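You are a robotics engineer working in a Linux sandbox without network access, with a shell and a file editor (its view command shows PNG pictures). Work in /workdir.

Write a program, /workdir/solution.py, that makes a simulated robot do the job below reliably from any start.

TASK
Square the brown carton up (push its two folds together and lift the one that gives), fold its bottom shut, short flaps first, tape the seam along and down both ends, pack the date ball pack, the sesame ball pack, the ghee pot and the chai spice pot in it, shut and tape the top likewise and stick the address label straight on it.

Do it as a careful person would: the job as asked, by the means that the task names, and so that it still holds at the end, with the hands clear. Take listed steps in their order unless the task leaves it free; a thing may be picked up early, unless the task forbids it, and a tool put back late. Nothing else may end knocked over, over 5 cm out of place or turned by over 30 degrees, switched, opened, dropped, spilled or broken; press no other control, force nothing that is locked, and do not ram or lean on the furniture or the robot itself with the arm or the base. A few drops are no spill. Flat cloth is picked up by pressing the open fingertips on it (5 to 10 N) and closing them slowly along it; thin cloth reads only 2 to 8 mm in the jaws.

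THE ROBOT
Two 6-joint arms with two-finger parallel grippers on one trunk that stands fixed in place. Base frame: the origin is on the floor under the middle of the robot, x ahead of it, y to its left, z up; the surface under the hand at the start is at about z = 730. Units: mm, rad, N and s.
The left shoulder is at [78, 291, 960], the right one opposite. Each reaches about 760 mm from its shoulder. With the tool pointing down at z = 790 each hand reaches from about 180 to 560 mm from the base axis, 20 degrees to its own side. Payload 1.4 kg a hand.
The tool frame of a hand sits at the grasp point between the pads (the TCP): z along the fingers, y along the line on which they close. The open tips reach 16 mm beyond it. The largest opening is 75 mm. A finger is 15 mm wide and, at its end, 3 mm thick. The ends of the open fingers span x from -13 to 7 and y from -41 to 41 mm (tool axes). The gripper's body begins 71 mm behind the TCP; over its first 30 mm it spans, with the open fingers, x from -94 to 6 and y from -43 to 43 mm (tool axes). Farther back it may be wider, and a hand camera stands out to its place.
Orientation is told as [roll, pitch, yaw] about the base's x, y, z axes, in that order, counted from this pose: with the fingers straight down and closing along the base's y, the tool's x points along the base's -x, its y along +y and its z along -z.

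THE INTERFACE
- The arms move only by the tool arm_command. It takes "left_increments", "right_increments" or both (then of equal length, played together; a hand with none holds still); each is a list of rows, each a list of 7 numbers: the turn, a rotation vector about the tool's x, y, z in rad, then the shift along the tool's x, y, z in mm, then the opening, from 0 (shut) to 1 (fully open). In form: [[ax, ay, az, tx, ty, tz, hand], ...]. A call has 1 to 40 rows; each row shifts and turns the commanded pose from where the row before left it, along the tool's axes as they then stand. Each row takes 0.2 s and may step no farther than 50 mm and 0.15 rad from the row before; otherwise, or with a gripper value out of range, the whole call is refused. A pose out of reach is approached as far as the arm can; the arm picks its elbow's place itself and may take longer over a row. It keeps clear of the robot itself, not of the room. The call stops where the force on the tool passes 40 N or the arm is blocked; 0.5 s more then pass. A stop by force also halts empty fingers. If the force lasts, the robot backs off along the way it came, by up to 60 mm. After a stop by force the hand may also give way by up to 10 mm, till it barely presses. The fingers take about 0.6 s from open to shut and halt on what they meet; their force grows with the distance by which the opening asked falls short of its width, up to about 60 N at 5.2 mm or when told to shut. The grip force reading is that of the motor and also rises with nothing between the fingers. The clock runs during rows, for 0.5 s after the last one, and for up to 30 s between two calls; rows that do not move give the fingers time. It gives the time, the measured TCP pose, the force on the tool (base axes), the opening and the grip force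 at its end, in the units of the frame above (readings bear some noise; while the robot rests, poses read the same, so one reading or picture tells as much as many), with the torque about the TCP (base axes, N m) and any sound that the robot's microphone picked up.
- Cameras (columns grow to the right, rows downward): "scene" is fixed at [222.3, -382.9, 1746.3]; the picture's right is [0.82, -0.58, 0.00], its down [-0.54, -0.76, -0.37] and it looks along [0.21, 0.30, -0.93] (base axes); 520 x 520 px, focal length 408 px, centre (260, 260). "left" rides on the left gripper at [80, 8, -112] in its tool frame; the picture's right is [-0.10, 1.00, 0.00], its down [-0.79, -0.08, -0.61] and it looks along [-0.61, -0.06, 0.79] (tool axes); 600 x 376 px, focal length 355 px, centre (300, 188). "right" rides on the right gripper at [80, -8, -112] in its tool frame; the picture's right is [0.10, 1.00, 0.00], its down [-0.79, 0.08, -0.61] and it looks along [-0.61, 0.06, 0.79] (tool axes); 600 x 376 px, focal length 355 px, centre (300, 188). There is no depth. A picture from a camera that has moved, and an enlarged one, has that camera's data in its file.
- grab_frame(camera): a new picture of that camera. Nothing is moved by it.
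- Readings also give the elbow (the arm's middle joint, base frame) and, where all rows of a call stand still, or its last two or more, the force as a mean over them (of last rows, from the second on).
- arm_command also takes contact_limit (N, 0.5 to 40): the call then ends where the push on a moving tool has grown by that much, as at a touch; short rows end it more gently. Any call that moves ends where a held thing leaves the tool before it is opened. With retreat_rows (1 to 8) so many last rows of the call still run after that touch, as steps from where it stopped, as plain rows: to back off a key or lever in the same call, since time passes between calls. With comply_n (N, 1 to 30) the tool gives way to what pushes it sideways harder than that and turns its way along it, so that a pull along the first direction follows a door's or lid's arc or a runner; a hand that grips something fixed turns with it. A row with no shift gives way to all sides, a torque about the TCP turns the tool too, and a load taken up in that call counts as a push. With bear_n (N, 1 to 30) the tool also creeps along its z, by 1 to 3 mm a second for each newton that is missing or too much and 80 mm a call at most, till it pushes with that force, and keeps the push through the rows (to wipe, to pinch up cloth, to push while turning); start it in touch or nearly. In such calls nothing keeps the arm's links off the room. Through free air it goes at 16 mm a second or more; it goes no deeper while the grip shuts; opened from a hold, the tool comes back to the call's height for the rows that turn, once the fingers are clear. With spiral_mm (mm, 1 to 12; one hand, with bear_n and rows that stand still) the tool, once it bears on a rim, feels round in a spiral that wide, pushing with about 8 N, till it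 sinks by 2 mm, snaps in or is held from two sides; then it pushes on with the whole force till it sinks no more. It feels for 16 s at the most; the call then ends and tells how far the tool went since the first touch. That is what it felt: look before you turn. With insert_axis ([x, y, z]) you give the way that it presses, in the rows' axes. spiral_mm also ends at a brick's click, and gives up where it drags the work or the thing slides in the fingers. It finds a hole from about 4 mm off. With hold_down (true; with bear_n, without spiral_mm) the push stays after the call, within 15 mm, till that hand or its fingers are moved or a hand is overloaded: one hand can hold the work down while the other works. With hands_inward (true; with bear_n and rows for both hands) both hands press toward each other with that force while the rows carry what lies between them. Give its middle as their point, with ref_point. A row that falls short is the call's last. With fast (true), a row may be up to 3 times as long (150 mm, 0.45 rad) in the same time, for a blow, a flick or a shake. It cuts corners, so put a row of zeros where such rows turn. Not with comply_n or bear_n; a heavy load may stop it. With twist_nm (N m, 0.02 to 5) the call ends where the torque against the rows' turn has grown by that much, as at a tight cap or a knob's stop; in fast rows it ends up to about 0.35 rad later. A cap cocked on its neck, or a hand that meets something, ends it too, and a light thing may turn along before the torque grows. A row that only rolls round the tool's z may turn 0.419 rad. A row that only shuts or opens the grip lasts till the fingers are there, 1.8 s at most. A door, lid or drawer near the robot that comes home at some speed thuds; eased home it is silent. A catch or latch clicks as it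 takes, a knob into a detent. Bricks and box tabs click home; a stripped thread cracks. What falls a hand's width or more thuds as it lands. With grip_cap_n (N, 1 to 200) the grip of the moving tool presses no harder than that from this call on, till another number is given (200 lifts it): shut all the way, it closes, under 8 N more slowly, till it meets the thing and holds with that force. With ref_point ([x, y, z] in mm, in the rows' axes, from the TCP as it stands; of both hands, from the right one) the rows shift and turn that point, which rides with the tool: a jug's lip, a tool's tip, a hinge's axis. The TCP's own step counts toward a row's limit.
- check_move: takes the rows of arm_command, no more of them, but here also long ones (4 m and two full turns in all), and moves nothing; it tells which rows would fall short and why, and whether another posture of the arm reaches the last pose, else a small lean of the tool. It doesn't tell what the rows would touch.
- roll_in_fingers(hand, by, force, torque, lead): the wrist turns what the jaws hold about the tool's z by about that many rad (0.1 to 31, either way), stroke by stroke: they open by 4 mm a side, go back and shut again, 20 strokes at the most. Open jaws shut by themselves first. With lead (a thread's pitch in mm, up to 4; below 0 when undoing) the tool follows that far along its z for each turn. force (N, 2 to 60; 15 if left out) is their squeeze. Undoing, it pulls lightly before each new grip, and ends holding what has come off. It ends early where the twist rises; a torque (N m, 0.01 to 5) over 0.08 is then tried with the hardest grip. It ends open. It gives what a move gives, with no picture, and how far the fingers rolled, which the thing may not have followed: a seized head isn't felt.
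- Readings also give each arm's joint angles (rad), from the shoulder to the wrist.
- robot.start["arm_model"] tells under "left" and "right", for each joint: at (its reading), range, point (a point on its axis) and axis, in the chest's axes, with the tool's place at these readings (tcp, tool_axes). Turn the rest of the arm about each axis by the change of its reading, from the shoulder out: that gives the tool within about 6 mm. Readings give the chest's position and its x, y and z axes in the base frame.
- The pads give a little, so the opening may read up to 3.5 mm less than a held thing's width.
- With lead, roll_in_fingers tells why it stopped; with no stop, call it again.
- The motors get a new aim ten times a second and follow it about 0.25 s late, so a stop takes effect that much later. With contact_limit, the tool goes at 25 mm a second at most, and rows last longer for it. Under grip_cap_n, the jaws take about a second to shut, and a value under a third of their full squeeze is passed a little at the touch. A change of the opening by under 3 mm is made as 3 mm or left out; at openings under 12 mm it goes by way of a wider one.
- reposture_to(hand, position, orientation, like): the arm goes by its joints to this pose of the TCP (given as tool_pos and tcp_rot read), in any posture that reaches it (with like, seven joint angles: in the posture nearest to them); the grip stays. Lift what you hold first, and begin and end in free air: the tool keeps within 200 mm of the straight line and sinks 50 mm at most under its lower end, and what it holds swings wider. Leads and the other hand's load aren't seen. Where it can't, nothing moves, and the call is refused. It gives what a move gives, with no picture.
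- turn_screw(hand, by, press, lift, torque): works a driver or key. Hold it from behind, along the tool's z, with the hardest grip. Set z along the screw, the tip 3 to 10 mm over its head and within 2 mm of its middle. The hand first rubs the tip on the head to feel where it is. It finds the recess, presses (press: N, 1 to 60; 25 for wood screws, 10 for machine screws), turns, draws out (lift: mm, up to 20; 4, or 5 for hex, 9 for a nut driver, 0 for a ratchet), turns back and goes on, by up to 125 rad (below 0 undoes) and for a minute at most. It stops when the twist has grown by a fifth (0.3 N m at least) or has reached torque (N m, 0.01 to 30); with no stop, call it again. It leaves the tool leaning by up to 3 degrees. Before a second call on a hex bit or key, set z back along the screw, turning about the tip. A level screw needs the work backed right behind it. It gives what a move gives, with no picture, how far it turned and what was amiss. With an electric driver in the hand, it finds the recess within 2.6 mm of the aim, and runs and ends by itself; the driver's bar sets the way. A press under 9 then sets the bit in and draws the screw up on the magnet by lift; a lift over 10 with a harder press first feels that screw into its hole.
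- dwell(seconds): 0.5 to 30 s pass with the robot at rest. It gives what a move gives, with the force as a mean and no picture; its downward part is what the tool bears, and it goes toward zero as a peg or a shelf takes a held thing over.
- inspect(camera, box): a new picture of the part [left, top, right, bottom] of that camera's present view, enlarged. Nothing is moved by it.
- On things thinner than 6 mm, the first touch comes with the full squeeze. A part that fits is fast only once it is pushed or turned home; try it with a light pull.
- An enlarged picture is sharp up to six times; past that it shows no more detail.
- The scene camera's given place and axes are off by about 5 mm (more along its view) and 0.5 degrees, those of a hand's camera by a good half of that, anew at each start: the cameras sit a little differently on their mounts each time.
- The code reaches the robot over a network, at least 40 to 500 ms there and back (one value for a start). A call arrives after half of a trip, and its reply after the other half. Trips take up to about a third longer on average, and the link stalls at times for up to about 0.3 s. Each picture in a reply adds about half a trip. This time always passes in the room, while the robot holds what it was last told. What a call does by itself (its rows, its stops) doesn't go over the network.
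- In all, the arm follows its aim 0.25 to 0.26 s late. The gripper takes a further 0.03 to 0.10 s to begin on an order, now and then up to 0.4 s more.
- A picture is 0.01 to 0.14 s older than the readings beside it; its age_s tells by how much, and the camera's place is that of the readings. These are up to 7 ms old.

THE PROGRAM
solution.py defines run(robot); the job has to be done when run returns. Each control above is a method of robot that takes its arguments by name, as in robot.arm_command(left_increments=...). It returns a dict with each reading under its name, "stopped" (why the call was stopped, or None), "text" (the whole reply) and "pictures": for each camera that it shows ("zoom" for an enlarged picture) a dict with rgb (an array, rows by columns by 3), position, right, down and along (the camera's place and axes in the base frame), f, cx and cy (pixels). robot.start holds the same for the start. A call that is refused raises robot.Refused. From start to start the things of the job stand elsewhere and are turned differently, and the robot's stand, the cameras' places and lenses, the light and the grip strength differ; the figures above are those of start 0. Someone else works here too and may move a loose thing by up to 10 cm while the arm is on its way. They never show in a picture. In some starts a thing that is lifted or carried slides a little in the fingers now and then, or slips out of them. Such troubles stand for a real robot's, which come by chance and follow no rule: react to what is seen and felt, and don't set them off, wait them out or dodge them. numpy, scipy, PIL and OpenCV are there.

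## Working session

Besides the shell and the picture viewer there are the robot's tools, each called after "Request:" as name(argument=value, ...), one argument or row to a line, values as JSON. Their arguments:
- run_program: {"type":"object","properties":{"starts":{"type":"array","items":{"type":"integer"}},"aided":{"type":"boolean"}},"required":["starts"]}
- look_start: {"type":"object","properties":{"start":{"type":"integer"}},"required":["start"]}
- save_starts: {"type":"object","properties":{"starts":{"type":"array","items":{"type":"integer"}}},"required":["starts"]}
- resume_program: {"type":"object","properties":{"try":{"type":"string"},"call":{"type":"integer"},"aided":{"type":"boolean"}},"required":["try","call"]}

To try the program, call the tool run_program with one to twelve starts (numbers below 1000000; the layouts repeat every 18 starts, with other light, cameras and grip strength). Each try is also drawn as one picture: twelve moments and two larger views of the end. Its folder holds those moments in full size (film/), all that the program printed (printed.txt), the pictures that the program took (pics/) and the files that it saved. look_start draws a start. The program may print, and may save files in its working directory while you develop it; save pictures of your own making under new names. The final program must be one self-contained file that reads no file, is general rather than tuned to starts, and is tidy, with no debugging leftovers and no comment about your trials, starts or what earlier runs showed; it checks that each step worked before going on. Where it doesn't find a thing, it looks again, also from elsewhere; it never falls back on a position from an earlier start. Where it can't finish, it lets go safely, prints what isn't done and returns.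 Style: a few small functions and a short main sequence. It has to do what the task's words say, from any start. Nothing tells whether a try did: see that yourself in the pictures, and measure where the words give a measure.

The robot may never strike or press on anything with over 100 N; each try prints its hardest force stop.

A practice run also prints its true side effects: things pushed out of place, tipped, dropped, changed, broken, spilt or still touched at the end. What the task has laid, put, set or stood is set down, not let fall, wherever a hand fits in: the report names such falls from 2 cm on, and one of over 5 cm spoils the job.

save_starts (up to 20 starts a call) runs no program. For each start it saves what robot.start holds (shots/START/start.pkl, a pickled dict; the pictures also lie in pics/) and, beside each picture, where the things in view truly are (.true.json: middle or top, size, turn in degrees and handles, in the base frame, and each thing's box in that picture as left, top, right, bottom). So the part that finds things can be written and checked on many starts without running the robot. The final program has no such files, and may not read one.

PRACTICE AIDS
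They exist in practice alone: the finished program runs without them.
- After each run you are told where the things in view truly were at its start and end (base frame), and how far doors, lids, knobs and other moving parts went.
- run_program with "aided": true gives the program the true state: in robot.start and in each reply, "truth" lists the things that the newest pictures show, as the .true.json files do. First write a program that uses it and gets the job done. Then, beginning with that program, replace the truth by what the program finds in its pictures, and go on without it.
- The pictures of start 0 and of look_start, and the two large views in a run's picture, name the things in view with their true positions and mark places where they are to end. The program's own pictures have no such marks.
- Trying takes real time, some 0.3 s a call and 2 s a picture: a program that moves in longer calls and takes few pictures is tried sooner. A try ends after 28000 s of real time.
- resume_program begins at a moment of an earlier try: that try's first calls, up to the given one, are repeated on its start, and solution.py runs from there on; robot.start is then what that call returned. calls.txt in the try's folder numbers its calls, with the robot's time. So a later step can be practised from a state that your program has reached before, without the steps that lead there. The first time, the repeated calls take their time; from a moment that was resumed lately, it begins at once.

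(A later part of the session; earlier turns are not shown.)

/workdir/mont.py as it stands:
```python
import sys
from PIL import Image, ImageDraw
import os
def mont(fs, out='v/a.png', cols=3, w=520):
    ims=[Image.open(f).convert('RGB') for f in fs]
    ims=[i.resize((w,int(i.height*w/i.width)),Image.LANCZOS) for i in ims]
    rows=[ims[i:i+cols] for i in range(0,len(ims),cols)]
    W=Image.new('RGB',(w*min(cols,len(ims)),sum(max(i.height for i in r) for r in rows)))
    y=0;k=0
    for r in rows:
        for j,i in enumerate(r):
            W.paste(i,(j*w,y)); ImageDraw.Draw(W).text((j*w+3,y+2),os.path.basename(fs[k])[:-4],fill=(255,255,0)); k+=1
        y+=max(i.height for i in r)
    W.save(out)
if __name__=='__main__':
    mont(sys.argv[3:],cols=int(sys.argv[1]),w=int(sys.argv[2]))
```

Request:
run_program(
  starts=[415,417,419,420,421,422,424,426,427,428,429,430],
  aided=true,
)

```text
start 415: the program ran to its end; ended at 2358 s after 1165 calls; force stops 0; side effects: none; picture: runs/120_start415/film.png
truly, at the start (base frame, mm): brown carton middle [327.0, -235.0, 732.0], turned -92.0 degrees; date ball pack middle [380.0, 35.0, 761.0], turned -148.0 degrees; brown carton inside top [282.0, -233.0, 808.0], turned -92.0 degrees; sesame ball pack middle [335.0, 106.0, 761.0], turned -148.0 degrees; ghee pot middle [322.0, 211.0, 763.0], turned -148.0 degrees; chai spice pot middle [246.0, 163.0, 761.0], turned -148.0 degrees; address label middle [587.0, -53.0, 805.0], turned -93.0 degrees; brown carton left wall middle [328.0, -199.0, 738.0], turned to 2.0 degrees (shut 90.0, open 0.0); brown carton left top flap middle [413.0, -202.0, 738.0], turned to 0.0 degrees (shut 90.0, open 0.0); brown carton front top flap middle [416.0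, -238.0, 732.0], turned to 0.0 degrees (shut 90.0, open 0.0); brown carton left bottom flap middle [243.0, -196.0, 738.0], turned to 0.0 degrees (shut 90.0, open 0.0); brown carton front bottom flap middle [238.0, -231.0, 732.0], turned to 0.0 degrees (shut 90.0, open 0.0); brown carton back wall middle [322.0, -384.0, 741.0], turned to 178.0 degrees (shut 90.0, open 0.0); brown carton back top flap middle [410.0, -388.0, 741.0], turned to 0.0 degrees (shut 90.0, open 0.0); order board middle [327.0, 119.0, 736.0], turned -148.0 degrees; brown carton back bottom flap middle [233.0, -381.0, 741.0], turned to 0.0 degrees (shut 90.0, open 0.0)
truly, at the end (base frame, mm): brown carton middle [478.0, -199.0, 782.0], turned -59.0 degrees; address label middle [435.0, -219.0, 835.0], turned -148.0 degrees; order board middle [327.0, 119.0, 736.0], turned -148.0 degrees; red tape gun middle [326.0, -612.0, 759.0], turned 9.0 degrees
truly, parts that move: brown carton left wall turns from 90 (shut) to 0 (open) degrees: 2 at the start, 2 to 135 on the way, 88.7 at the end; brown carton left top flap turns from 90 (shut) to 0 (open) degrees: 0 at the start, 0 to 97.9 on the way, 89.8 at the end; brown carton front top flap turns from 90 (shut) to 0 (open) degrees: 0 at the start, -0.1 to 90.3 on the way, 90.1 at the end; brown carton left bottom flap turns from 90 (shut) to 0 (open) degrees: 0 at the start, 0 to 103 on the way, 89.7 at the end; brown carton front bottom flap turns from 90 (shut) to 0 (open) degrees: 0 at the start, -1.5 to 90.4 on the way, 90 at the end; brown carton back wall turns from 90 (shut) to 0 (open) degrees: 178 at the start, 45 to 178 on the way, 91.3 at the end; brown carton back top flap turns from 90 (shut) to 0 (open) degrees: 0 at the start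, -0.7 to 90.4 on the way, 89.8 at the end; brown carton back bottom flap turns from 90 (shut) to 0 (open) degrees: 0 at the start, -1.3 to 90.3 on the way, 90 at the end
  FAILED #5 @209 it has gone out of square ['lay_ready:1326']
END 22 @ 1165

start 417: the program ran to its end; ended at 2606 s after 1137 calls; force stops 0; side effects: none; picture: runs/120_start417/film.png
truly, at the start (base frame, mm): brown carton middle [362.0, -220.0, 732.0], turned -112.0 degrees; date ball pack middle [320.0, 30.0, 761.0], turned -167.0 degrees; brown carton inside top [321.0, -204.0, 808.0], turned -112.0 degrees; sesame ball pack middle [301.0, 113.0, 761.0], turned -167.0 degrees; ghee pot middle [323.0, 216.0, 763.0], turned -167.0 degrees; chai spice pot middle [236.0, 196.0, 761.0], turned -167.0 degrees; address label middle [545.0, -45.0, 805.0], turned -102.0 degrees; order board middle [297.0, 128.0, 736.0], turned -167.0 degrees; brown carton left bottom flap middle [297.0, -156.0, 738.0], turned to 0.0 degrees (shut 90.0, open 0.0); brown carton front bottom flap middle [280.0, -187.0, 732.0], turned to 0.0 degrees (shut 90.0, open 0.0); brown carton left wall middle [375.0, -188.0, 738.0], turned to 2.0 degrees (shut 90.0, open 0.0); brown carton left top flap middle [454.0, -219.0, 738.0], turned to 0.0 degrees (shut 90.0, open 0.0); brown carton front top flap middle [445.0, -253.0, 732.0], turned to 0.0 degrees (shut 90.0, open 0.0); label feeder middle [571.0, -50.0, 767.0], turned -102.0 degrees; brown carton back bottom flap middle [224.0, -326.0, 741.0], turned to 0.0 degrees (shut 90.0, open 0.0); brown carton back wall middle [307.0, -359.0, 741.0], turned to 178.0 degrees (shut 90.0, open 0.0)
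truly, at the end (base frame, mm): brown carton middle [489.0, -137.0, 782.0], turned -51.0 degrees; address label middle [451.0, -167.0, 835.0], turned -140.0 degrees; order board middle [297.0, 128.0, 736.0], turned -167.0 degrees
truly, parts that move: brown carton left bottom flap turns from 90 (shut) to 0 (open) degrees: 0 at the start, 0 to 106.2 on the way, 89.7 at the end; brown carton front bottom flap turns from 90 (shut) to 0 (open) degrees: 0 at the start, -4.3 to 90.7 on the way, 90 at the end; brown carton left wall turns from 90 (shut) to 0 (open) degrees: 2 at the start, 2 to 135 on the way, 87.4 at the end; brown carton left top flap turns from 90 (shut) to 0 (open) degrees: 0 at the start, 0 to 98 on the way, 89.7 at the end; brown carton front top flap turns from 90 (shut) to 0 (open) degrees: 0 at the start, -0.5 to 90.3 on the way, 90 at the end; brown carton back bottom flap turns from 90 (shut) to 0 (open) degrees: 0 at the start, -7.8 to 90.3 on the way, 90 at the end; brown carton back wall turns from 90 (shut) to 0 (open) degrees: 178 at the start, 45 to 178 on the way, 92.6 at the end; brown carton right bottom flap turns from 90 (shut) to 0 (open) degrees: -0 at the start, -0 to 165.9 on the way, 89.7 at the end
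  FAILED #17 @926 a hand is held up ['fold_shut:1547', 'fold_far_flap:1532', 'follow:818']
END 22 @ 1137

start 419: the program ran to its end; ended at 2276 s after 1185 calls; force stops 0; side effects: none; picture: runs/120_start419/film.png
truly, at the start (base frame, mm): brown carton middle [472.0, -167.0, 732.0], turned -95.0 degrees; date ball pack middle [667.0, 157.0, 761.0], turned -115.0 degrees; brown carton inside top [427.0, -162.0, 808.0], turned -95.0 degrees; sesame ball pack middle [590.0, 194.0, 761.0], turned -115.0 degrees; ghee pot middle [523.0, 275.0, 763.0], turned -115.0 degrees; chai spice pot middle [485.0, 193.0, 761.0], turned -115.0 degrees; address label middle [744.0, -23.0, 805.0], turned -88.0 degrees; brown carton left bottom flap middle [390.0, -124.0, 738.0], turned to 0.0 degrees (shut 90.0, open 0.0); brown carton front bottom flap middle [383.0, -158.0, 732.0], turned to 0.0 degrees (shut 90.0, open 0.0); brown carton left wall middle [475.0, -132.0, 738.0], turned to 2.0 degrees (shut 90.0, open 0.0); brown carton back bottom flap middle [369.0, -307.0, 741.0], turned to 0.0 degrees (shut 90.0, open 0.0); brown carton back wall middle [458.0, -316.0, 741.0], turned to 178.0 degrees (shut 90.0, open 0.0); brown carton left top flap middle [559.0, -140.0, 738.0], turned to 0.0 degrees (shut 90.0, open 0.0); brown carton front top flap middle [560.0, -175.0, 732.0], turned to 0.0 degrees (shut 90.0, open 0.0); brown carton back top flap middle [546.0, -324.0, 741.0], turned to 0.0 degrees (shut 90.0, open 0.0); order board middle [576.0, 200.0, 736.0], turned -115.0 degrees
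truly, at the end (base frame, mm): brown carton middle [493.0, -50.0, 782.0], turned -45.0 degrees; address label middle [454.0, -78.0, 835.0], turned -135.0 degrees; order board middle [576.0, 200.0, 736.0], turned -115.0 degrees; brown carton left wall middle [359.0, -24.0, 782.0], turned to 90.3 degrees (shut 90.0, open 0.0); brown carton left top flap middle [386.0, -51.0, 829.0], turned to 89.7 degrees (shut 90.0, open 0.0)
truly, parts that move: brown carton left bottom flap turns from 90 (shut) to 0 (open) degrees: 0 at the start, 0 to 110.5 on the way, 89.7 at the end; brown carton front bottom flap turns from 90 (shut) to 0 (open) degrees: 0 at the start, -2.4 to 90.5 on the way, 90 at the end; brown carton left wall turns from 90 (shut) to 0 (open) degrees: 2 at the start, 2 to 135 on the way, 90.3 at the end; brown carton back bottom flap turns from 90 (shut) to 0 (open) degrees: 0 at the start, -1.6 to 90.3 on the way, 90 at the end; brown carton back wall turns from 90 (shut) to 0 (open) degrees: 178 at the start, 45 to 178 on the way, 89.7 at the end; brown carton left top flap turns from 90 (shut) to 0 (open) degrees: 0 at the start, 0 to 104.8 on the way, 89.7 at the end; brown carton front top flap turns from 90 (shut) to 0 (open) degrees: 0 at the start, -0.9 to 90.3 on the way, 90 at the end; brown carton back top flap turns from 90 (shut) to 0 (open) degrees: 0 at the start, -1.5 to 90.3 on the way, 89.8 at the end
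  FAILED #2 @110 the fold slips from the fingers ['square:1228', 'push_open:1208', 'go:1205', 'lead_fold:1191']
END 22 @ 1185

start 420: the program ran to its end; ended at 2232 s after 1150 calls; force stops 0; side effects: none; picture: runs/120_start420/film.png
truly, at the start (base frame, mm): date ball pack middle [455.0, 229.0, 761.0], turned -12.0 degrees; brown carton inside top [306.0, -179.0, 808.0], turned -81.0 degrees; sesame ball pack middle [437.0, 146.0, 761.0], turned -12.0 degrees; ghee pot middle [373.0, 62.0, 763.0], turned -12.0 degrees; chai spice pot middle [462.0, 44.0, 761.0], turned -12.0 degrees; address label middle [635.0, -10.0, 805.0], turned -70.0 degrees; brown carton left bottom flap middle [261.0, -151.0, 738.0], turned to 0.0 degrees (shut 90.0, open 0.0); brown carton left wall middle [344.0, -137.0, 738.0], turned to 2.0 degrees (shut 90.0, open 0.0); brown carton front bottom flap middle [263.0, -186.0, 732.0], turned to 0.0 degrees (shut 90.0, open 0.0); brown carton left top flap middle [428.0, -123.0, 738.0], turned to 0.0 degrees (shut 90.0, open 0.0); brown carton front top flap middle [438.0, -157.0, 732.0], turned to 0.0 degrees (shut 90.0, open 0.0); brown carton back bottom flap middle [287.0, -334.0, 741.0], turned to 0.0 degrees (shut 90.0, open 0.0); brown carton back wall middle [375.0, -320.0, 741.0], turned to 178.0 degrees (shut 90.0, open 0.0); brown carton back top flap middle [462.0, -305.0, 741.0], turned to 0.0 degrees (shut 90.0, open 0.0); brown carton right bottom flap middle [297.0, -368.0, 734.0], turned to -0.0 degrees (shut 90.0, open 0.0); brown carton right wall middle [381.0, -354.0, 734.0], turned to 2.0 degrees (shut 90.0, open 0.0)
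truly, at the end (base frame, mm): brown carton middle [491.0, -144.0, 782.0], turned -54.0 degrees; address label middle [449.0, -170.0, 835.0], turned -145.0 degrees; order board middle [434.0, 131.0, 736.0], turned -12.0 degrees
truly, parts that move: brown carton left bottom flap turns from 90 (shut) to 0 (open) degrees: 0 at the start, 0 to 107 on the way, 89.7 at the end; brown carton left wall turns from 90 (shut) to 0 (open) degrees: 2 at the start, 2 to 135 on the way, 89.8 at the end; brown carton front bottom flap turns from 90 (shut) to 0 (open) degrees: 0 at the start, -2.8 to 90.5 on the way, 90 at the end; brown carton left top flap turns from 90 (shut) to 0 (open) degrees: 0 at the start, 0 to 97.9 on the way, 89.8 at the end; brown carton front top flap turns from 90 (shut) to 0 (open) degrees: 0 at the start, -4.5 to 90.3 on the way, 90.2 at the end; brown carton back bottom flap turns from 90 (shut) to 0 (open) degrees: 0 at the start, -5.1 to 90.3 on the way, 90 at the end; brown carton back wall turns from 90 (shut) to 0 (open) degrees: 178 at the start, 45 to 178 on the way, 90.2 at the end; brown carton back top flap turns from 90 (shut) to 0 (open) degrees: 0 at the start, 0 to 90.6 on the way, 89.9 at the end
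  FAILED #9 @425 a hand is held up ['fold_shut:1547', 'fold_far_flap:1532', 'follow:818']
END 22 @ 1150

start 421: the program ran to its end; ended at 2225 s after 1102 calls; force stops 0; side effects: none; picture: runs/120_start421/film.png
truly, at the start (base frame, mm): brown carton middle [392.0, -111.0, 732.0], turned -111.0 degrees; date ball pack middle [320.0, 127.0, 761.0], turned 161.0 degrees; brown carton inside top [350.0, -95.0, 808.0], turned -111.0 degrees; sesame ball pack middle [347.0, 208.0, 761.0], turned 161.0 degrees; ghee pot middle [420.0, 283.0, 763.0], turned 161.0 degrees; chai spice pot middle [335.0, 312.0, 761.0], turned 161.0 degrees; address label middle [632.0, 49.0, 805.0], turned -104.0 degrees; order board middle [352.0, 222.0, 736.0], turned 161.0 degrees; brown carton left bottom flap middle [325.0, -48.0, 738.0], turned to 0.0 degrees (shut 90.0, open 0.0); brown carton front bottom flap middle [309.0, -80.0, 732.0], turned to 0.0 degrees (shut 90.0, open 0.0); brown carton back bottom flap middle [256.0, -220.0, 741.0], turned to 0.0 degrees (shut 90.0, open 0.0); brown carton left wall middle [404.0, -78.0, 738.0], turned to 2.0 degrees (shut 90.0, open 0.0); brown carton right bottom flap middle [247.0, -254.0, 734.0], turned to -0.0 degrees (shut 90.0, open 0.0); brown carton back wall middle [339.0, -251.0, 741.0], turned to 178.0 degrees (shut 90.0, open 0.0); brown carton right wall middle [326.0, -284.0, 734.0], turned to 2.0 degrees (shut 90.0, open 0.0); brown carton left top flap middle [484.0, -108.0, 738.0], turned to 0.0 degrees (shut 90.0, open 0.0)
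truly, at the end (base frame, mm): brown carton middle [508.0, -50.0, 782.0], turned -48.0 degrees; address label middle [468.0, -79.0, 835.0], turned -138.0 degrees; order board middle [352.0, 222.0, 736.0], turned 161.0 degrees; brown carton left wall middle [378.0, -22.0, 782.0], turned to 87.5 degrees (shut 90.0, open 0.0); brown carton left top flap middle [405.0, -49.0, 829.0], turned to 89.8 degrees (shut 90.0, open 0.0)
truly, parts that move: brown carton left bottom flap turns from 90 (shut) to 0 (open) degrees: 0 at the start, 0 to 107.6 on the way, 89.7 at the end; brown carton front bottom flap turns from 90 (shut) to 0 (open) degrees: 0 at the start, -2.8 to 90.7 on the way, 90 at the end; brown carton back bottom flap turns from 90 (shut) to 0 (open) degrees: 0 at the start, -3.2 to 90.3 on the way, 90 at the end; brown carton left wall turns from 90 (shut) to 0 (open) degrees: 2 at the start, 2 to 135 on the way, 87.5 at the end; brown carton right bottom flap turns from 90 (shut) to 0 (open) degrees: -0 at the start, -0 to 155.1 on the way, 89.7 at the end; brown carton back wall turns from 90 (shut) to 0 (open) degrees: 178 at the start, 45 to 178 on the way, 92.5 at the end; brown carton right wall turns from 90 (shut) to 0 (open) degrees: 2 at the start, 2 to 135 on the way, 87.5 at the end; brown carton left top flap turns from 90 (shut) to 0 (open) degrees: 0 at the start, 0 to 97.9 on the way, 89.8 at the end
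solution.py:2072: RuntimeWarning: invalid value encountered in arccos
  z = R[:, 2]; return f'tilt {np.degrees(np.arccos(-z[2])):.0f} az {heading(z):.0f} yaw {np.degrees(Rotation.from_matrix(R @ DOWN).as_euler("xyz")[2]):.0f}'
END 22 @ 1102

start 422: the program ran to its end; ended at 2322 s after 1125 calls; force stops 0; side effects: none; picture: runs/120_start422/film.png
truly, at the start (base frame, mm): brown carton middle [397.0, -88.0, 732.0], turned -104.0 degrees; date ball pack middle [422.0, 142.0, 761.0], turned -153.0 degrees; brown carton inside top [354.0, -77.0, 808.0], turned -104.0 degrees; sesame ball pack middle [383.0, 217.0, 761.0], turned -153.0 degrees; ghee pot middle [380.0, 322.0, 763.0], turned -153.0 degrees; chai spice pot middle [300.0, 281.0, 761.0], turned -153.0 degrees; address label middle [612.0, 22.0, 805.0], turned -66.0 degrees; order board middle [376.0, 231.0, 736.0], turned -153.0 degrees; red tape gun middle [395.0, -492.0, 759.0], turned 0.0 degrees; brown carton right wall middle [351.0, -267.0, 734.0], turned to 2.0 degrees (shut 90.0, open 0.0); brown carton right bottom flap middle [269.0, -246.0, 734.0], turned to -0.0 degrees (shut 90.0, open 0.0); brown carton back wall middle [360.0, -233.0, 741.0], turned to 178.0 degrees (shut 90.0, open 0.0); brown carton right top flap middle [433.0, -288.0, 734.0], turned to -0.0 degrees (shut 90.0, open 0.0); brown carton back bottom flap middle [274.0, -211.0, 741.0], turned to 0.0 degrees (shut 90.0, open 0.0); brown carton back top flap middle [446.0, -255.0, 741.0], turned to 0.0 degrees (shut 90.0, open 0.0); brown carton left bottom flap middle [323.0, -33.0, 738.0], turned to 0.0 degrees (shut 90.0, open 0.0)
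truly, at the end (base frame, mm): brown carton middle [501.0, -40.0, 782.0], turned -42.0 degrees; address label middle [475.0, -65.0, 835.0], turned -129.0 degrees; order board middle [376.0, 231.0, 736.0], turned -153.0 degrees; brown carton left wall middle [369.0, -25.0, 782.0], turned to 87.4 degrees (shut 90.0, open 0.0); brown carton left top flap middle [399.0, -49.0, 829.0], turned to 89.8 degrees (shut 90.0, open 0.0)
truly, parts that move: brown carton right wall turns from 90 (shut) to 0 (open) degrees: 2 at the start, 2 to 135 on the way, 87.4 at the end; brown carton right bottom flap turns from 90 (shut) to 0 (open) degrees: -0 at the start, -0 to 153.9 on the way, 89.7 at the end; brown carton back wall turns from 90 (shut) to 0 (open) degrees: 178 at the start, 45 to 178 on the way, 92.6 at the end; brown carton right top flap turns from 90 (shut) to 0 (open) degrees: -0 at the start, -7.2 to 163.3 on the way, 96.5 at the end; brown carton back bottom flap turns from 90 (shut) to 0 (open) degrees: 0 at the start, -3.2 to 90.3 on the way, 90 at the end; brown carton back top flap turns from 90 (shut) to 0 (open) degrees: 0 at the start, -1.1 to 90.5 on the way, 89.7 at the end; brown carton left bottom flap turns from 90 (shut) to 0 (open) degrees: 0 at the start, 0 to 109 on the way, 89.7 at the end; brown carton front bottom flap turns from 90 (shut) to 0 (open) degrees: 0 at the start, -2.9 to 90.4 on the way, 90 at the end
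  FAILED #11 @584 it does not stand that way up ['turn_over:1365', 'stand:1357']
END 22 @ 1125

start 424: the program ran to its end; ended at 1920 s after 1053 calls; force stops 0; side effects: none; picture: runs/120_start424/film.png
truly, at the start (base frame, mm): brown carton middle [430.0, -95.0, 732.0], turned -90.0 degrees; date ball pack middle [609.0, 225.0, 761.0], turned -105.0 degrees; brown carton inside top [385.0, -95.0, 808.0], turned -90.0 degrees; sesame ball pack middle [527.0, 247.0, 761.0], turned -105.0 degrees; ghee pot middle [447.0, 316.0, 763.0], turned -105.0 degrees; chai spice pot middle [424.0, 229.0, 761.0], turned -105.0 degrees; address label middle [644.0, 30.0, 805.0], turned -90.0 degrees; brown carton left bottom flap middle [345.0, -60.0, 738.0], turned to 0.0 degrees (shut 90.0, open 0.0); brown carton front bottom flap middle [341.0, -95.0, 732.0], turned to 0.0 degrees (shut 90.0, open 0.0); brown carton left wall middle [430.0, -60.0, 738.0], turned to 2.0 degrees (shut 90.0, open 0.0); order board middle [513.0, 251.0, 736.0], turned -105.0 degrees; brown carton back bottom flap middle [341.0, -245.0, 741.0], turned to 0.0 degrees (shut 90.0, open 0.0); brown carton left top flap middle [515.0, -60.0, 738.0], turned to 0.0 degrees (shut 90.0, open 0.0); brown carton back wall middle [430.0, -245.0, 741.0], turned to 178.0 degrees (shut 90.0, open 0.0); brown carton front top flap middle [519.0, -95.0, 732.0], turned to 0.0 degrees (shut 90.0, open 0.0); brown carton back top flap middle [519.0, -245.0, 741.0], turned to 0.0 degrees (shut 90.0, open 0.0)
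truly, at the end (base frame, mm): brown carton middle [494.0, -48.0, 782.0], turned -39.0 degrees; address label middle [459.0, -81.0, 835.0], turned -130.0 degrees; order board middle [513.0, 251.0, 736.0], turned -105.0 degrees; brown carton left wall middle [361.0, -38.0, 782.0], turned to 87.4 degrees (shut 90.0, open 0.0); brown carton left top flap middle [392.0, -61.0, 829.0], turned to 89.8 degrees (shut 90.0, open 0.0); brown carton front top flap middle [470.0, -77.0, 833.0], turned to 90.1 degrees (shut 90.0, open 0.0)
truly, parts that move: brown carton left bottom flap turns from 90 (shut) to 0 (open) degrees: 0 at the start, 0 to 102.4 on the way, 89.7 at the end; brown carton front bottom flap turns from 90 (shut) to 0 (open) degrees: 0 at the start, -3.4 to 90.4 on the way, 90 at the end; brown carton left wall turns from 90 (shut) to 0 (open) degrees: 2 at the start, 2 to 135 on the way, 87.4 at the end; brown carton back bottom flap turns from 90 (shut) to 0 (open) degrees: 0 at the start, -2.8 to 90.3 on the way, 90 at the end; brown carton left top flap turns from 90 (shut) to 0 (open) degrees: 0 at the start, 0 to 97.8 on the way, 89.8 at the end; brown carton back wall turns from 90 (shut) to 0 (open) degrees: 178 at the start, 45 to 178 on the way, 92.6 at the end; brown carton front top flap turns from 90 (shut) to 0 (open) degrees: 0 at the start, -0.3 to 90.3 on the way, 90.1 at the end; brown carton back top flap turns from 90 (shut) to 0 (open) degrees: 0 at the start, -2 to 90.3 on the way, 89.8 at the end
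END 22 @ 1053

start 426: the program ran to its end; ended at 2315 s after 1099 calls; force stops 0; side effects: none; picture: runs/120_start426/film.png
truly, at the start (base frame, mm): date ball pack middle [545.0, 310.0, 761.0], turned -17.0 degrees; brown carton inside top [459.0, -127.0, 808.0], turned -97.0 degrees; sesame ball pack middle [520.0, 229.0, 761.0], turned -17.0 degrees; ghee pot middle [448.0, 152.0, 763.0], turned -17.0 degrees; chai spice pot middle [534.0, 125.0, 761.0], turned -17.0 degrees; address label middle [716.0, 37.0, 805.0], turned -78.0 degrees; brown carton left bottom flap middle [423.0, -87.0, 738.0], turned to 0.0 degrees (shut 90.0, open 0.0); brown carton front bottom flap middle [415.0, -121.0, 732.0], turned to 0.0 degrees (shut 90.0, open 0.0); brown carton left wall middle [507.0, -97.0, 738.0], turned to 2.0 degrees (shut 90.0, open 0.0); brown carton back bottom flap middle [396.0, -270.0, 741.0], turned to 0.0 degrees (shut 90.0, open 0.0); brown carton back wall middle [484.0, -281.0, 741.0], turned to 178.0 degrees (shut 90.0, open 0.0); brown carton left top flap middle [591.0, -108.0, 738.0], turned to 0.0 degrees (shut 90.0, open 0.0); brown carton front top flap middle [591.0, -143.0, 732.0], turned to 0.0 degrees (shut 90.0, open 0.0); brown carton back top flap middle [573.0, -292.0, 741.0], turned to 0.0 degrees (shut 90.0, open 0.0); order board middle [515.0, 215.0, 736.0], turned -17.0 degrees
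truly, at the end (base frame, mm): brown carton middle [494.0, -46.0, 782.0], turned -46.0 degrees; address label middle [453.0, -76.0, 835.0], turned -137.0 degrees; order board middle [515.0, 215.0, 736.0], turned -17.0 degrees; brown carton left wall middle [363.0, -21.0, 782.0], turned to 87.4 degrees (shut 90.0, open 0.0); brown carton left top flap middle [391.0, -47.0, 829.0], turned to 89.8 degrees (shut 90.0, open 0.0)
truly, parts that move: brown carton left bottom flap turns from 90 (shut) to 0 (open) degrees: 0 at the start, 0 to 107 on the way, 89.7 at the end; brown carton front bottom flap turns from 90 (shut) to 0 (open) degrees: 0 at the start, -3.2 to 90.5 on the way, 90 at the end; brown carton left wall turns from 90 (shut) to 0 (open) degrees: 2 at the start, 2 to 135 on the way, 87.4 at the end; brown carton back bottom flap turns from 90 (shut) to 0 (open) degrees: 0 at the start, -2.5 to 90.3 on the way, 90 at the end; brown carton back wall turns from 90 (shut) to 0 (open) degrees: 178 at the start, 45 to 178 on the way, 92.6 at the end; brown carton left top flap turns from 90 (shut) to 0 (open) degrees: 0 at the start, 0 to 97.9 on the way, 89.8 at the end; brown carton front top flap turns from 90 (shut) to 0 (open) degrees: 0 at the start, -0.7 to 90.3 on the way, 90.1 at the end; brown carton back top flap turns from 90 (shut) to 0 (open) degrees: 0 at the start, -0.3 to 90.4 on the way, 89.8 at the end
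END 22 @ 1099

start 427: the program ran to its end; ended at 2113 s after 1077 calls; force stops 0; side effects: none; picture: runs/120_start427/film.png
truly, at the start (base frame, mm): brown carton middle [442.0, -160.0, 732.0], turned -64.0 degrees; date ball pack middle [489.0, 282.0, 761.0], turned -15.0 degrees; brown carton inside top [402.0, -180.0, 808.0], turned -64.0 degrees; sesame ball pack middle [467.0, 200.0, 761.0], turned -15.0 degrees; ghee pot middle [399.0, 119.0, 763.0], turned -15.0 degrees; chai spice pot middle [486.0, 96.0, 761.0], turned -15.0 degrees; address label middle [648.0, -32.0, 805.0], turned -97.0 degrees; brown carton left bottom flap middle [351.0, -166.0, 738.0], turned to 0.0 degrees (shut 90.0, open 0.0); brown carton front bottom flap middle [362.0, -199.0, 732.0], turned to 0.0 degrees (shut 90.0, open 0.0); brown carton left wall middle [427.0, -129.0, 738.0], turned to 2.0 degrees (shut 90.0, open 0.0); brown carton left top flap middle [503.0, -92.0, 738.0], turned to 0.0 degrees (shut 90.0, open 0.0); brown carton front top flap middle [522.0, -122.0, 732.0], turned to 0.0 degrees (shut 90.0, open 0.0); brown carton back bottom flap middle [428.0, -334.0, 741.0], turned to 0.0 degrees (shut 90.0, open 0.0); brown carton back wall middle [508.0, -295.0, 741.0], turned to 178.0 degrees (shut 90.0, open 0.0); brown carton back top flap middle [588.0, -257.0, 741.0], turned to 0.0 degrees (shut 90.0, open 0.0); order board middle [463.0, 185.0, 736.0], turned -15.0 degrees
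truly, at the end (base frame, mm): brown carton middle [498.0, -48.0, 782.0], turned -44.0 degrees; address label middle [466.0, -79.0, 835.0], turned -134.0 degrees; order board middle [463.0, 185.0, 736.0], turned -15.0 degrees; brown carton left wall middle [367.0, -29.0, 782.0], turned to 87.5 degrees (shut 90.0, open 0.0); brown carton left top flap middle [395.0, -55.0, 829.0], turned to 89.8 degrees (shut 90.0, open 0.0)
truly, parts that move: brown carton left bottom flap turns from 90 (shut) to 0 (open) degrees: 0 at the start, 0 to 117.4 on the way, 89.7 at the end; brown carton front bottom flap turns from 90 (shut) to 0 (open) degrees: 0 at the start, -2.1 to 90.7 on the way, 90 at the end; brown carton left wall turns from 90 (shut) to 0 (open) degrees: 2 at the start, 2 to 135 on the way, 87.5 at the end; brown carton left top flap turns from 90 (shut) to 0 (open) degrees: 0 at the start, 0 to 97.9 on the way, 89.8 at the end; brown carton front top flap turns from 90 (shut) to 0 (open) degrees: 0 at the start, -0.9 to 90.3 on the way, 90.2 at the end; brown carton back bottom flap turns from 90 (shut) to 0 (open) degrees: 0 at the start, -2.1 to 90.3 on the way, 90 at the end; brown carton back wall turns from 90 (shut) to 0 (open) degrees: 178 at the start, 45 to 178 on the way, 92.5 at the end; brown carton back top flap turns from 90 (shut) to 0 (open) degrees: 0 at the start, -1.9 to 90.5 on the way, 89.8 at the end
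END 22 @ 1077

start 428: the program ran to its end; ended at 2097 s after 1067 calls; force stops 0; side effects: none; picture: runs/120_start428/film.png
truly, at the start (base frame, mm): date ball pack middle [522.0, 321.0, 761.0], turned -16.0 degrees; brown carton inside top [461.0, -104.0, 808.0], turned -77.0 degrees; sesame ball pack middle [499.0, 239.0, 761.0], turned -16.0 degrees; ghee pot middle [429.0, 161.0, 763.0], turned -16.0 degrees; chai spice pot middle [516.0, 136.0, 761.0], turned -16.0 degrees; address label middle [694.0, 30.0, 805.0], turned -79.0 degrees; brown carton left bottom flap middle [414.0, -79.0, 738.0], turned to 0.0 degrees (shut 90.0, open 0.0); brown carton front bottom flap middle [418.0, -114.0, 732.0], turned to 0.0 degrees (shut 90.0, open 0.0); brown carton left wall middle [496.0, -59.0, 738.0], turned to 2.0 degrees (shut 90.0, open 0.0); brown carton back bottom flap middle [452.0, -260.0, 741.0], turned to 0.0 degrees (shut 90.0, open 0.0); brown carton back wall middle [539.0, -239.0, 741.0], turned to 178.0 degrees (shut 90.0, open 0.0); brown carton left top flap middle [579.0, -40.0, 738.0], turned to 0.0 degrees (shut 90.0, open 0.0); brown carton front top flap middle [591.0, -73.0, 732.0], turned to 0.0 degrees (shut 90.0, open 0.0); brown carton back top flap middle [625.0, -219.0, 741.0], turned to 0.0 degrees (shut 90.0, open 0.0); order board middle [495.0, 225.0, 736.0], turned -16.0 degrees
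truly, at the end (base frame, mm): brown carton middle [487.0, -34.0, 782.0], turned -41.0 degrees; address label middle [453.0, -68.0, 835.0], turned -132.0 degrees; order board middle [495.0, 225.0, 736.0], turned -16.0 degrees; brown carton left wall middle [355.0, -21.0, 782.0], turned to 87.5 degrees (shut 90.0, open 0.0); brown carton left top flap middle [385.0, -45.0, 829.0], turned to 89.7 degrees (shut 90.0, open 0.0); brown carton front top flap middle [463.0, -63.0, 833.0], turned to 90.1 degrees (shut 90.0, open 0.0)
truly, parts that move: brown carton left bottom flap turns from 90 (shut) to 0 (open) degrees: 0 at the start, 0 to 116.8 on the way, 89.7 at the end; brown carton front bottom flap turns from 90 (shut) to 0 (open) degrees: 0 at the start, -3 to 90.5 on the way, 90 at the end; brown carton left wall turns from 90 (shut) to 0 (open) degrees: 2 at the start, 2 to 135 on the way, 87.5 at the end; brown carton back bottom flap turns from 90 (shut) to 0 (open) degrees: 0 at the start, -2.4 to 90.3 on the way, 90 at the end; brown carton back wall turns from 90 (shut) to 0 (open) degrees: 178 at the start, 45 to 178 on the way, 92.5 at the end; brown carton left top flap turns from 90 (shut) to 0 (open) degrees: 0 at the start, 0 to 97.9 on the way, 89.7 at the end; brown carton front top flap turns from 90 (shut) to 0 (open) degrees: 0 at the start, -0.7 to 90.3 on the way, 90.1 at the end; brown carton back top flap turns from 90 (shut) to 0 (open) degrees: 0 at the start, -1.1 to 90.5 on the way, 89.8 at the end
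END 22 @ 1067

start 429: the program ran to its end; ended at 2366 s after 1056 calls; force stops 0; side effects: none; picture: runs/120_start429/film.png
truly, at the start (base frame, mm): brown carton middle [484.0, -115.0, 732.0], turned -89.0 degrees; date ball pack middle [400.0, 287.0, 761.0], turned 41.0 degrees; brown carton inside top [440.0, -116.0, 808.0], turned -89.0 degrees; sesame ball pack middle [455.0, 222.0, 761.0], turned 41.0 degrees; ghee pot middle [483.0, 121.0, 763.0], turned 41.0 degrees; chai spice pot middle [551.0, 180.0, 761.0], turned 41.0 degrees; address label middle [718.0, 19.0, 805.0], turned -75.0 degrees; order board middle [465.0, 211.0, 736.0], turned 41.0 degrees; brown carton left bottom flap middle [399.0, -82.0, 738.0], turned to 0.0 degrees (shut 90.0, open 0.0); brown carton front bottom flap middle [396.0, -117.0, 732.0], turned to 0.0 degrees (shut 90.0, open 0.0); brown carton back bottom flap middle [398.0, -267.0, 741.0], turned to 0.0 degrees (shut 90.0, open 0.0); brown carton left wall middle [484.0, -80.0, 738.0], turned to 2.0 degrees (shut 90.0, open 0.0); brown carton back wall middle [487.0, -265.0, 741.0], turned to 178.0 degrees (shut 90.0, open 0.0); brown carton left top flap middle [569.0, -79.0, 738.0], turned to 0.0 degrees (shut 90.0, open 0.0); brown carton front top flap middle [573.0, -114.0, 732.0], turned to 0.0 degrees (shut 90.0, open 0.0)
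truly, at the end (base frame, mm): brown carton middle [515.0, -39.0, 782.0], turned -46.0 degrees; address label middle [481.0, -66.0, 835.0], turned -138.0 degrees; order board middle [465.0, 211.0, 736.0], turned 41.0 degrees; brown carton left wall middle [384.0, -14.0, 782.0], turned to 87.5 degrees (shut 90.0, open 0.0); brown carton left top flap middle [412.0, -40.0, 829.0], turned to 89.8 degrees (shut 90.0, open 0.0)
truly, parts that move: brown carton left bottom flap turns from 90 (shut) to 0 (open) degrees: 0 at the start, 0 to 103.3 on the way, 89.7 at the end; brown carton front bottom flap turns from 90 (shut) to 0 (open) degrees: 0 at the start, -2.9 to 90.6 on the way, 90 at the end; brown carton back bottom flap turns from 90 (shut) to 0 (open) degrees: 0 at the start, -2.5 to 90.3 on the way, 90 at the end; brown carton left wall turns from 90 (shut) to 0 (open) degrees: 2 at the start, 2 to 135 on the way, 87.5 at the end; brown carton back wall turns from 90 (shut) to 0 (open) degrees: 178 at the start, 45 to 178 on the way, 92.5 at the end; brown carton left top flap turns from 90 (shut) to 0 (open) degrees: 0 at the start, 0 to 97.9 on the way, 89.8 at the end; brown carton front top flap turns from 90 (shut) to 0 (open) degrees: 0 at the start, -1.1 to 90.3 on the way, 90.1 at the end; brown carton back top flap turns from 90 (shut) to 0 (open) degrees: 0 at the start, -0.2 to 90.5 on the way, 89.7 at the end
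END 22 @ 1056

start 430: the program ran to its end; ended at 2814 s after 1380 calls; force stops 0; side effects: none; picture: runs/120_start430/film.png
truly, at the start (base frame, mm): brown carton middle [393.0, -279.0, 732.0], turned -104.0 degrees; date ball pack middle [405.0, 150.0, 761.0], turned 22.0 degrees; brown carton inside top [350.0, -268.0, 808.0], turned -104.0 degrees; sesame ball pack middle [437.0, 71.0, 761.0], turned 22.0 degrees; ghee pot middle [432.0, -34.0, 763.0], turned 22.0 degrees; chai spice pot middle [515.0, 1.0, 761.0], turned 22.0 degrees; address label middle [634.0, -97.0, 805.0], turned -101.0 degrees; brown carton left bottom flap middle [319.0, -224.0, 738.0], turned to 0.0 degrees (shut 90.0, open 0.0); brown carton front bottom flap middle [307.0, -257.0, 732.0], turned to 0.0 degrees (shut 90.0, open 0.0); brown carton left wall middle [401.0, -245.0, 738.0], turned to 2.0 degrees (shut 90.0, open 0.0); brown carton back bottom flap middle [270.0, -403.0, 741.0], turned to 0.0 degrees (shut 90.0, open 0.0); order board middle [443.0, 57.0, 736.0], turned 22.0 degrees; brown carton left top flap middle [484.0, -265.0, 738.0], turned to 0.0 degrees (shut 90.0, open 0.0); brown carton back wall middle [357.0, -424.0, 741.0], turned to 178.0 degrees (shut 90.0, open 0.0); brown carton front top flap middle [479.0, -300.0, 732.0], turned to 0.0 degrees (shut 90.0, open 0.0); brown carton right bottom flap middle [266.0, -438.0, 734.0], turned to -0.0 degrees (shut 90.0, open 0.0)
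truly, at the end (base frame, mm): brown carton middle [517.0, -183.0, 782.0], turned -54.0 degrees; address label middle [472.0, -203.0, 835.0], turned -144.0 degrees; order board middle [443.0, 57.0, 736.0], turned 22.0 degrees
truly, parts that move: brown carton left bottom flap turns from 90 (shut) to 0 (open) degrees: 0 at the start, 0 to 113.3 on the way, 89.7 at the end; brown carton front bottom flap turns from 90 (shut) to 0 (open) degrees: 0 at the start, -2.2 to 91 on the way, 90 at the end; brown carton left wall turns from 90 (shut) to 0 (open) degrees: 2 at the start, 2 to 135 on the way, 89.3 at the end; brown carton back bottom flap turns from 90 (shut) to 0 (open) degrees: 0 at the start, -1.4 to 90.3 on the way, 90 at the end; brown carton left top flap turns from 90 (shut) to 0 (open) degrees: 0 at the start, 0 to 96.7 on the way, 89.8 at the end; brown carton back wall turns from 90 (shut) to 0 (open) degrees: 178 at the start, 45 to 178 on the way, 90.7 at the end; brown carton front top flap turns from 90 (shut) to 0 (open) degrees: 0 at the start, -1.5 to 90.3 on the way, 90.1 at the end; brown carton right bottom flap turns from 90 (shut) to 0 (open) degrees: -0 at the start, -0 to 166.7 on the way, 89.7 at the end
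  FAILED #9 @427 a hand is held up ['fold_shut:1547', 'fold_far_flap:1532', 'follow:818']
  FAILED #10 @579 the tape is not heard to run ['tape_seam:1740', 'listen:1734']
END 22 @ 1380
```

```bash
cd /workdir; cp -r src old/src7; for d in runs/120_*; do echo "== $d"; grep -h "^  tape\|label turn" $d/log.txt | cut -c1-170; awk '/^#16/{f=1} /^#17/{f=0} f' $d/log.txt | grep -A4 " s16 " | tr -s ' ' | tr '\n' ';' | cut -c1-260; echo; grep -h "stopped in row" $d/log.txt | cut -c1-110 | head -3; done; python3 mont.py 4 390 runs/120_*/s21.png
```

```text
== runs/120_start415
  tape  R-128,-47 R-128,-33 R-128,-10 R-95,7 R-86,7 R-44,8 R-20,7 RR13,8 R36,7 R37,8 R73,8 RR98,9 R124,-17 R125,-32 R125,-52 S220,-9
  tape  R-129,-48 R-128,-32 R-129,-9 R-95,8 R-86,9 R-43,10 R-20,10 RR14,9 R36,10 R38,10 R69,10 RR98,10 R123,-15 R123,-30 R124,-50 S219,-4
  label turn 0.0 [  5. -29.  54.]
  label turn 0.4 [  5. -29.  54.]
 T 810 s16 c[ 346 -179 782] d[-2 -5 0] r[0 0 1] w88.7 up[1 -1 1 1] dn[90 ? ? 90]; date [ 25 28 -26] y0 t0; sesam [ 22 -39 -26] y4 t0; ghee [18 35 14] y-2 t0; chai [ 38 -30 12] y-18 t0;

  !! 403 stopped in row 2 (left hand): the arm was blocked (hand on something outside); the commanded pose is 
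== runs/120_start417
  tape  R-125,-49 R-125,-33 R-125,-11 R-99,9 R-85,9 R-40,10 R-28,10 RR16,9 R33,10 RR76,9 R91,9 R98,9 R124,-13 R124,-29 R125,-48 S219,-5
  tape  R-125,-47 R-125,-32 R-125,-8 R-95,8 R-81,10 R-47,9 R-18,9 RR14,8 R36,8 RR74,8 R94,9 R97,9 R126,-16 R126,-30 R126,-50 S220,-6
  label turn 1.2 [  3. -25.  54.]
  label turn 0.8 [  4. -29.  54.]
 T 794 s16 c[ 340 -150 782] d[ 5 -7 0] r[0 0 1] w87.4 up[0 -1 1 -0] dn[90 ? ? 90]; date [ 34 26 -26] y-3 t3; sesam [ 32 -41 -26] y2 t0; ghee [16 31 13] y-23 t3; chai [ 19 -33 12] y-37 t0;

== runs/120_start419
  tape  R-125,-48 R-125,-34 R-125,-11 R-99,9 R-82,8 R-41,10 R-28,9 RR17,9 R32,9 R76,10 R94,10 R96,10 R126,-14 R126,-33 R126,-49 S219,-8
  tape  R-127,-49 R-127,-33 R-128,-11 R-100,9 R-84,9 R-45,9 R-20,9 RR12,10 R35,9 R36,9 RR75,9 R91,9 R122,-16 R123,-32 R123,-51 S221,-8
  label turn 0.0 [  5. -32.  54.]
  label turn 0.0 [  5. -32.  54.]
 T 807 s16 c[ 449 -102 782] d[3 6 0] r[0 0 2] w87.4 up[0 -1 0 1] dn[90 ? 90 90]; date [ -6 33 -26] y-6 t0; sesam [-32 -33 -26] y-4 t3; ghee [-2 34 14] y-17 t0; chai [ 71 -35 -20] y-22 t90;

  !! 710 stopped in row 2 (left hand): the arm was blocked (hand on something outside); the commanded pose is 
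== runs/120_start420
  tape  R-126,-49 R-126,-32 R-126,-11 R-98,13 R-84,15 R-41,14 R-23,14 RR17,14 R33,14 RR74,14 RR95,14 R125,-9 R125,-26 R125,-44 S219,-0
  tape  R-125,-46 R-125,-31 R-126,-8 R-100,12 R-84,12 R-43,13 R-18,12 RR16,13 R34,13 RR74,12 RR96,13 R129,-12 R130,-28 R129,-47 S220,-3
  label turn -0.4 [  4. -29.  54.]
  label turn -0.4 [  4. -29.  54.]
 T 778 s16 c[ 327 -141 782] d[1 2 0] r[0 0 1] w89.8 up[1 -1 1 -0] dn[? 90 ? 90]; date [ 28 25 -26] y3 t0; sesam [ 23 -42 -26] y3 t0; ghee [19 30 14] y-38 t0; chai [ -3 -28 12] y6 t0;

== runs/120_start421
  tape  R-125,-47 R-125,-36 R-125,-10 R-97,9 R-82,9 R-42,9 R-19,8 RR11,9 R42,8 RR65,9 RR98,9 R127,-16 R127,-29 R128,-51 S220,-9
  tape  R-122,-47 R-122,-34 R-122,-8 R-100,10 R-76,10 R-44,10 R-21,9 RR14,8 R31,10 RR71,10 R97,10 R106,7 R131,-15 R131,-30 R132,-47 S219,-6
  label turn -0.4 [  7. -27.  54.]
  label turn -0.4 [  7. -26.  54.]
 T 754 s16 c[ 450 -102 782] d[1 7 0] r[0 0 1] w87.4 up[1 -1 1 1] dn[90 ? 90 90]; date [ 37 29 -26] y1 t3; sesam [ 34 -39 -26] y4 t0; chai [ 42 -32 12] y-39 t0; see 756 carton sure 2.4 [455 -99 782 132] moved [0 0 0 0];

== runs/120_start422
  tape  R-126,-48 R-126,-34 R-126,-9 R-97,10 R-80,10 R-45,11 R-19,10 RR16,10 R31,11 R76,10 R93,10 R99,10 R111,-11 R112,-31 R112,-48 S220,-5
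  tape  R-125,-48 R-125,-31 R-126,-9 R-100,14 R-78,14 R-43,14 R-19,15 RR18,14 R32,14 RR76,13 R93,13 R130,-11 R129,-25 R130,-45 S221,-1
  label turn 2.1 [  4. -42.  54.]
  label turn 2.1 [  4. -42.  54.]
 T 778 s16 c[458 -95 782] d[-5 -5 0] r[0 0 0] w87.4 up[1 -1 1 1] dn[90 ? ? 90]; date [ 23 30 -26] y0 t0; sesam [ 21 -36 -26] y5 t0; ghee [19 31 14] y-8 t0; chai [ 17 -31 12] y-40 t0;

== runs/120_start424
  tape  R-126,-46 R-125,-5 R-60,4 R-101,6 R-85,7 R-45,6 R-20,7 RR13,7 R39,7 RR71,7 RR99,8 R123,-18 R124,-31 R123,-51 S219,-8
  tape  R-126,-47 R-126,-32 R-125,-7 R-127,-0 R-82,8 R-42,8 R-19,8 RR15,8 R33,9 RR76,9 R92,10 R98,9 R127,-17 R126,-31 R127,-51 S221,-5
  label turn 0.0 [  8. -29.  54.]
  label turn -0.0 [  8. -29.  54.]
 T 720 s16 c[ 455 -104 782] d[-10 4 0] r[0 0 1] w87.4 up[1 -1 1 -0] dn[90 ? ? 90]; date [ 20 29 -26] y-2 t0; sesam [ 17 -39 -26] y-5 t0; ghee [37 36 14] y3 t0; chai [ 36 -25 12] y22 t0;

== runs/120_start426
  tape  R-129,-47 R-129,-35 R-129,-11 R-99,12 R-82,12 R-45,12 R-19,12 RR15,12 R34,12 RR72,12 RR100,12 R124,-12 R123,-27 R123,-45 S221,-2
  tape  R-126,-47 R-127,-32 R-126,-8 R-101,11 R-83,12 R-43,11 R-18,11 RR14,12 R37,12 RR67,12 RR99,11 R126,-13 R127,-30 R126,-48 S219,-6
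  label turn 1.2 [ 10. -27.  54.]
  label turn -0.4 [ 12. -25.  54.]
 T 769 s16 c[ 440 -100 782] d[-1 2 0] r[0 0 1] w87.4 up[0 -1 1 1] dn[90 ? 90 90]; date [ 30 33 -26] y0 t0; sesam [ 27 -36 -26] y3 t0; ghee [21 34 14] y-24 t0; chai [ 42 -33 12] y22 t0;

== runs/120_start427
  tape  R-128,-48 R-127,-35 R-128,-10 R-100,9 R-85,10 R-44,11 R-19,10 RR15,11 R32,11 R74,12 R93,12 R94,12 R125,-14 R125,-28 R125,-50 S218,-4
  tape  R-126,-48 R-126,-30 R-127,-10 R-101,10 R-81,10 R-43,11 R-20,11 RR14,11 R34,12 RR74,13 R93,12 R97,12 R127,-13 R127,-30 R127,-47 S220,-4
  label turn -0.0 [  5. -33.  54.]
  label turn 0.0 [  5. -33.  54.]
 T 749 s16 c[ 451 -104 782] d[-8 2 0] r[0 0 1] w87.4 up[0 -1 0 0] dn[90 ? 90 90]; date [ 25 28 -26] y-4 t0; sesam [ 22 -37 -26] y3 t0; ghee [21 34 14] y-7 t0; chai [ 20 -29 12] y-42 t0;

== runs/120_start428
  tape  R-126,-49 R-127,-32 R-127,-12 R-101,14 R-82,14 R-44,14 R-20,14 RR17,13 R32,13 RR75,12 RR96,12 R125,-12 R124,-26 R125,-44 S219,-1
  tape  R-128,-47 R-127,-34 R-127,-10 R-99,13 R-83,13 R-43,13 R-21,13 RR15,12 R34,11 RR71,12 RR101,11 R124,-12 R125,-27 R124,-46 S220,-2
  label turn -0.4 [  5. -30.  54.]
  label turn 0.0 [  7. -29.  54.]
 T 746 s16 c[446 -92 782] d[ 2 -3 0] r[0 0 1] w87.5 up[0 -1 1 -0] dn[90 ? 90 90]; date [ 31 26 -26] y-2 t1; sesam [ 29 -40 -26] y2 t0; ghee [18 34 14] y0 t1; chai [ 18 -36 12] y-11 t0;

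== runs/120_start429
  tape  R-127,-49 R-127,-33 R-127,-8 R-100,16 R-82,16 R-45,16 R-21,15 RR18,16 R32,15 RR72,15 RR100,14 R127,-9 R127,-25 R126,-44 S219,0
  tape  R-127,-48 R-128,-32 R-128,-8 R-101,11 R-84,11 R-45,11 R-20,11 RR16,10 R33,10 R75,10 R91,11 R95,10 R120,-15 R122,-27 R121,-51 S220,-3
  label turn -2.1 [  4. -35.  54.]
  label turn -2.1 [  4. -35.  54.]
 T 721 s16 c[457 -90 782] d[-2 -2 0] r[0 0 0] w87.4 up[0 -1 1 1] dn[90 ? ? 90]; date [ 31 27 -26] y-5 t0; sesam [ 29 -37 -26] y3 t0; ghee [17 30 14] y36 t0; chai [ 35 -31 12] y-41 t0;

== runs/120_start430
  tape  R-125,-48 R-126,-31 R-126,-10 R-98,9 R-79,8 R-39,8 R-29,8 RR16,7 R34,8 RR70,8 RR98,9 R124,-13 R124,-30 R124,-50 S219,-7
  tape  R-126,-46 R-126,-37 R-126,-10 R-100,8 R-85,7 R-43,7 R-17,7 RR11,7 R39,7 RR68,7 RR98,8 R128,-16 R129,-34 R129,-53 S222,-8
  label turn -0.0 [  6. -26.  54.]
  label turn -0.4 [ 12. -26.  54.]
 T 979 s16 c[ 327 -146 782] d[-1 3 0] r[0 0 1] w89.3 up[0 -1 1 -0] dn[90 ? ? 90]; date [ 25 21 -26] y2 t0; sesam [ 22 -41 -26] y6 t0; ghee [22 45 14] y-33 t17; chai [ -3 -27 12] y41 t0;
```

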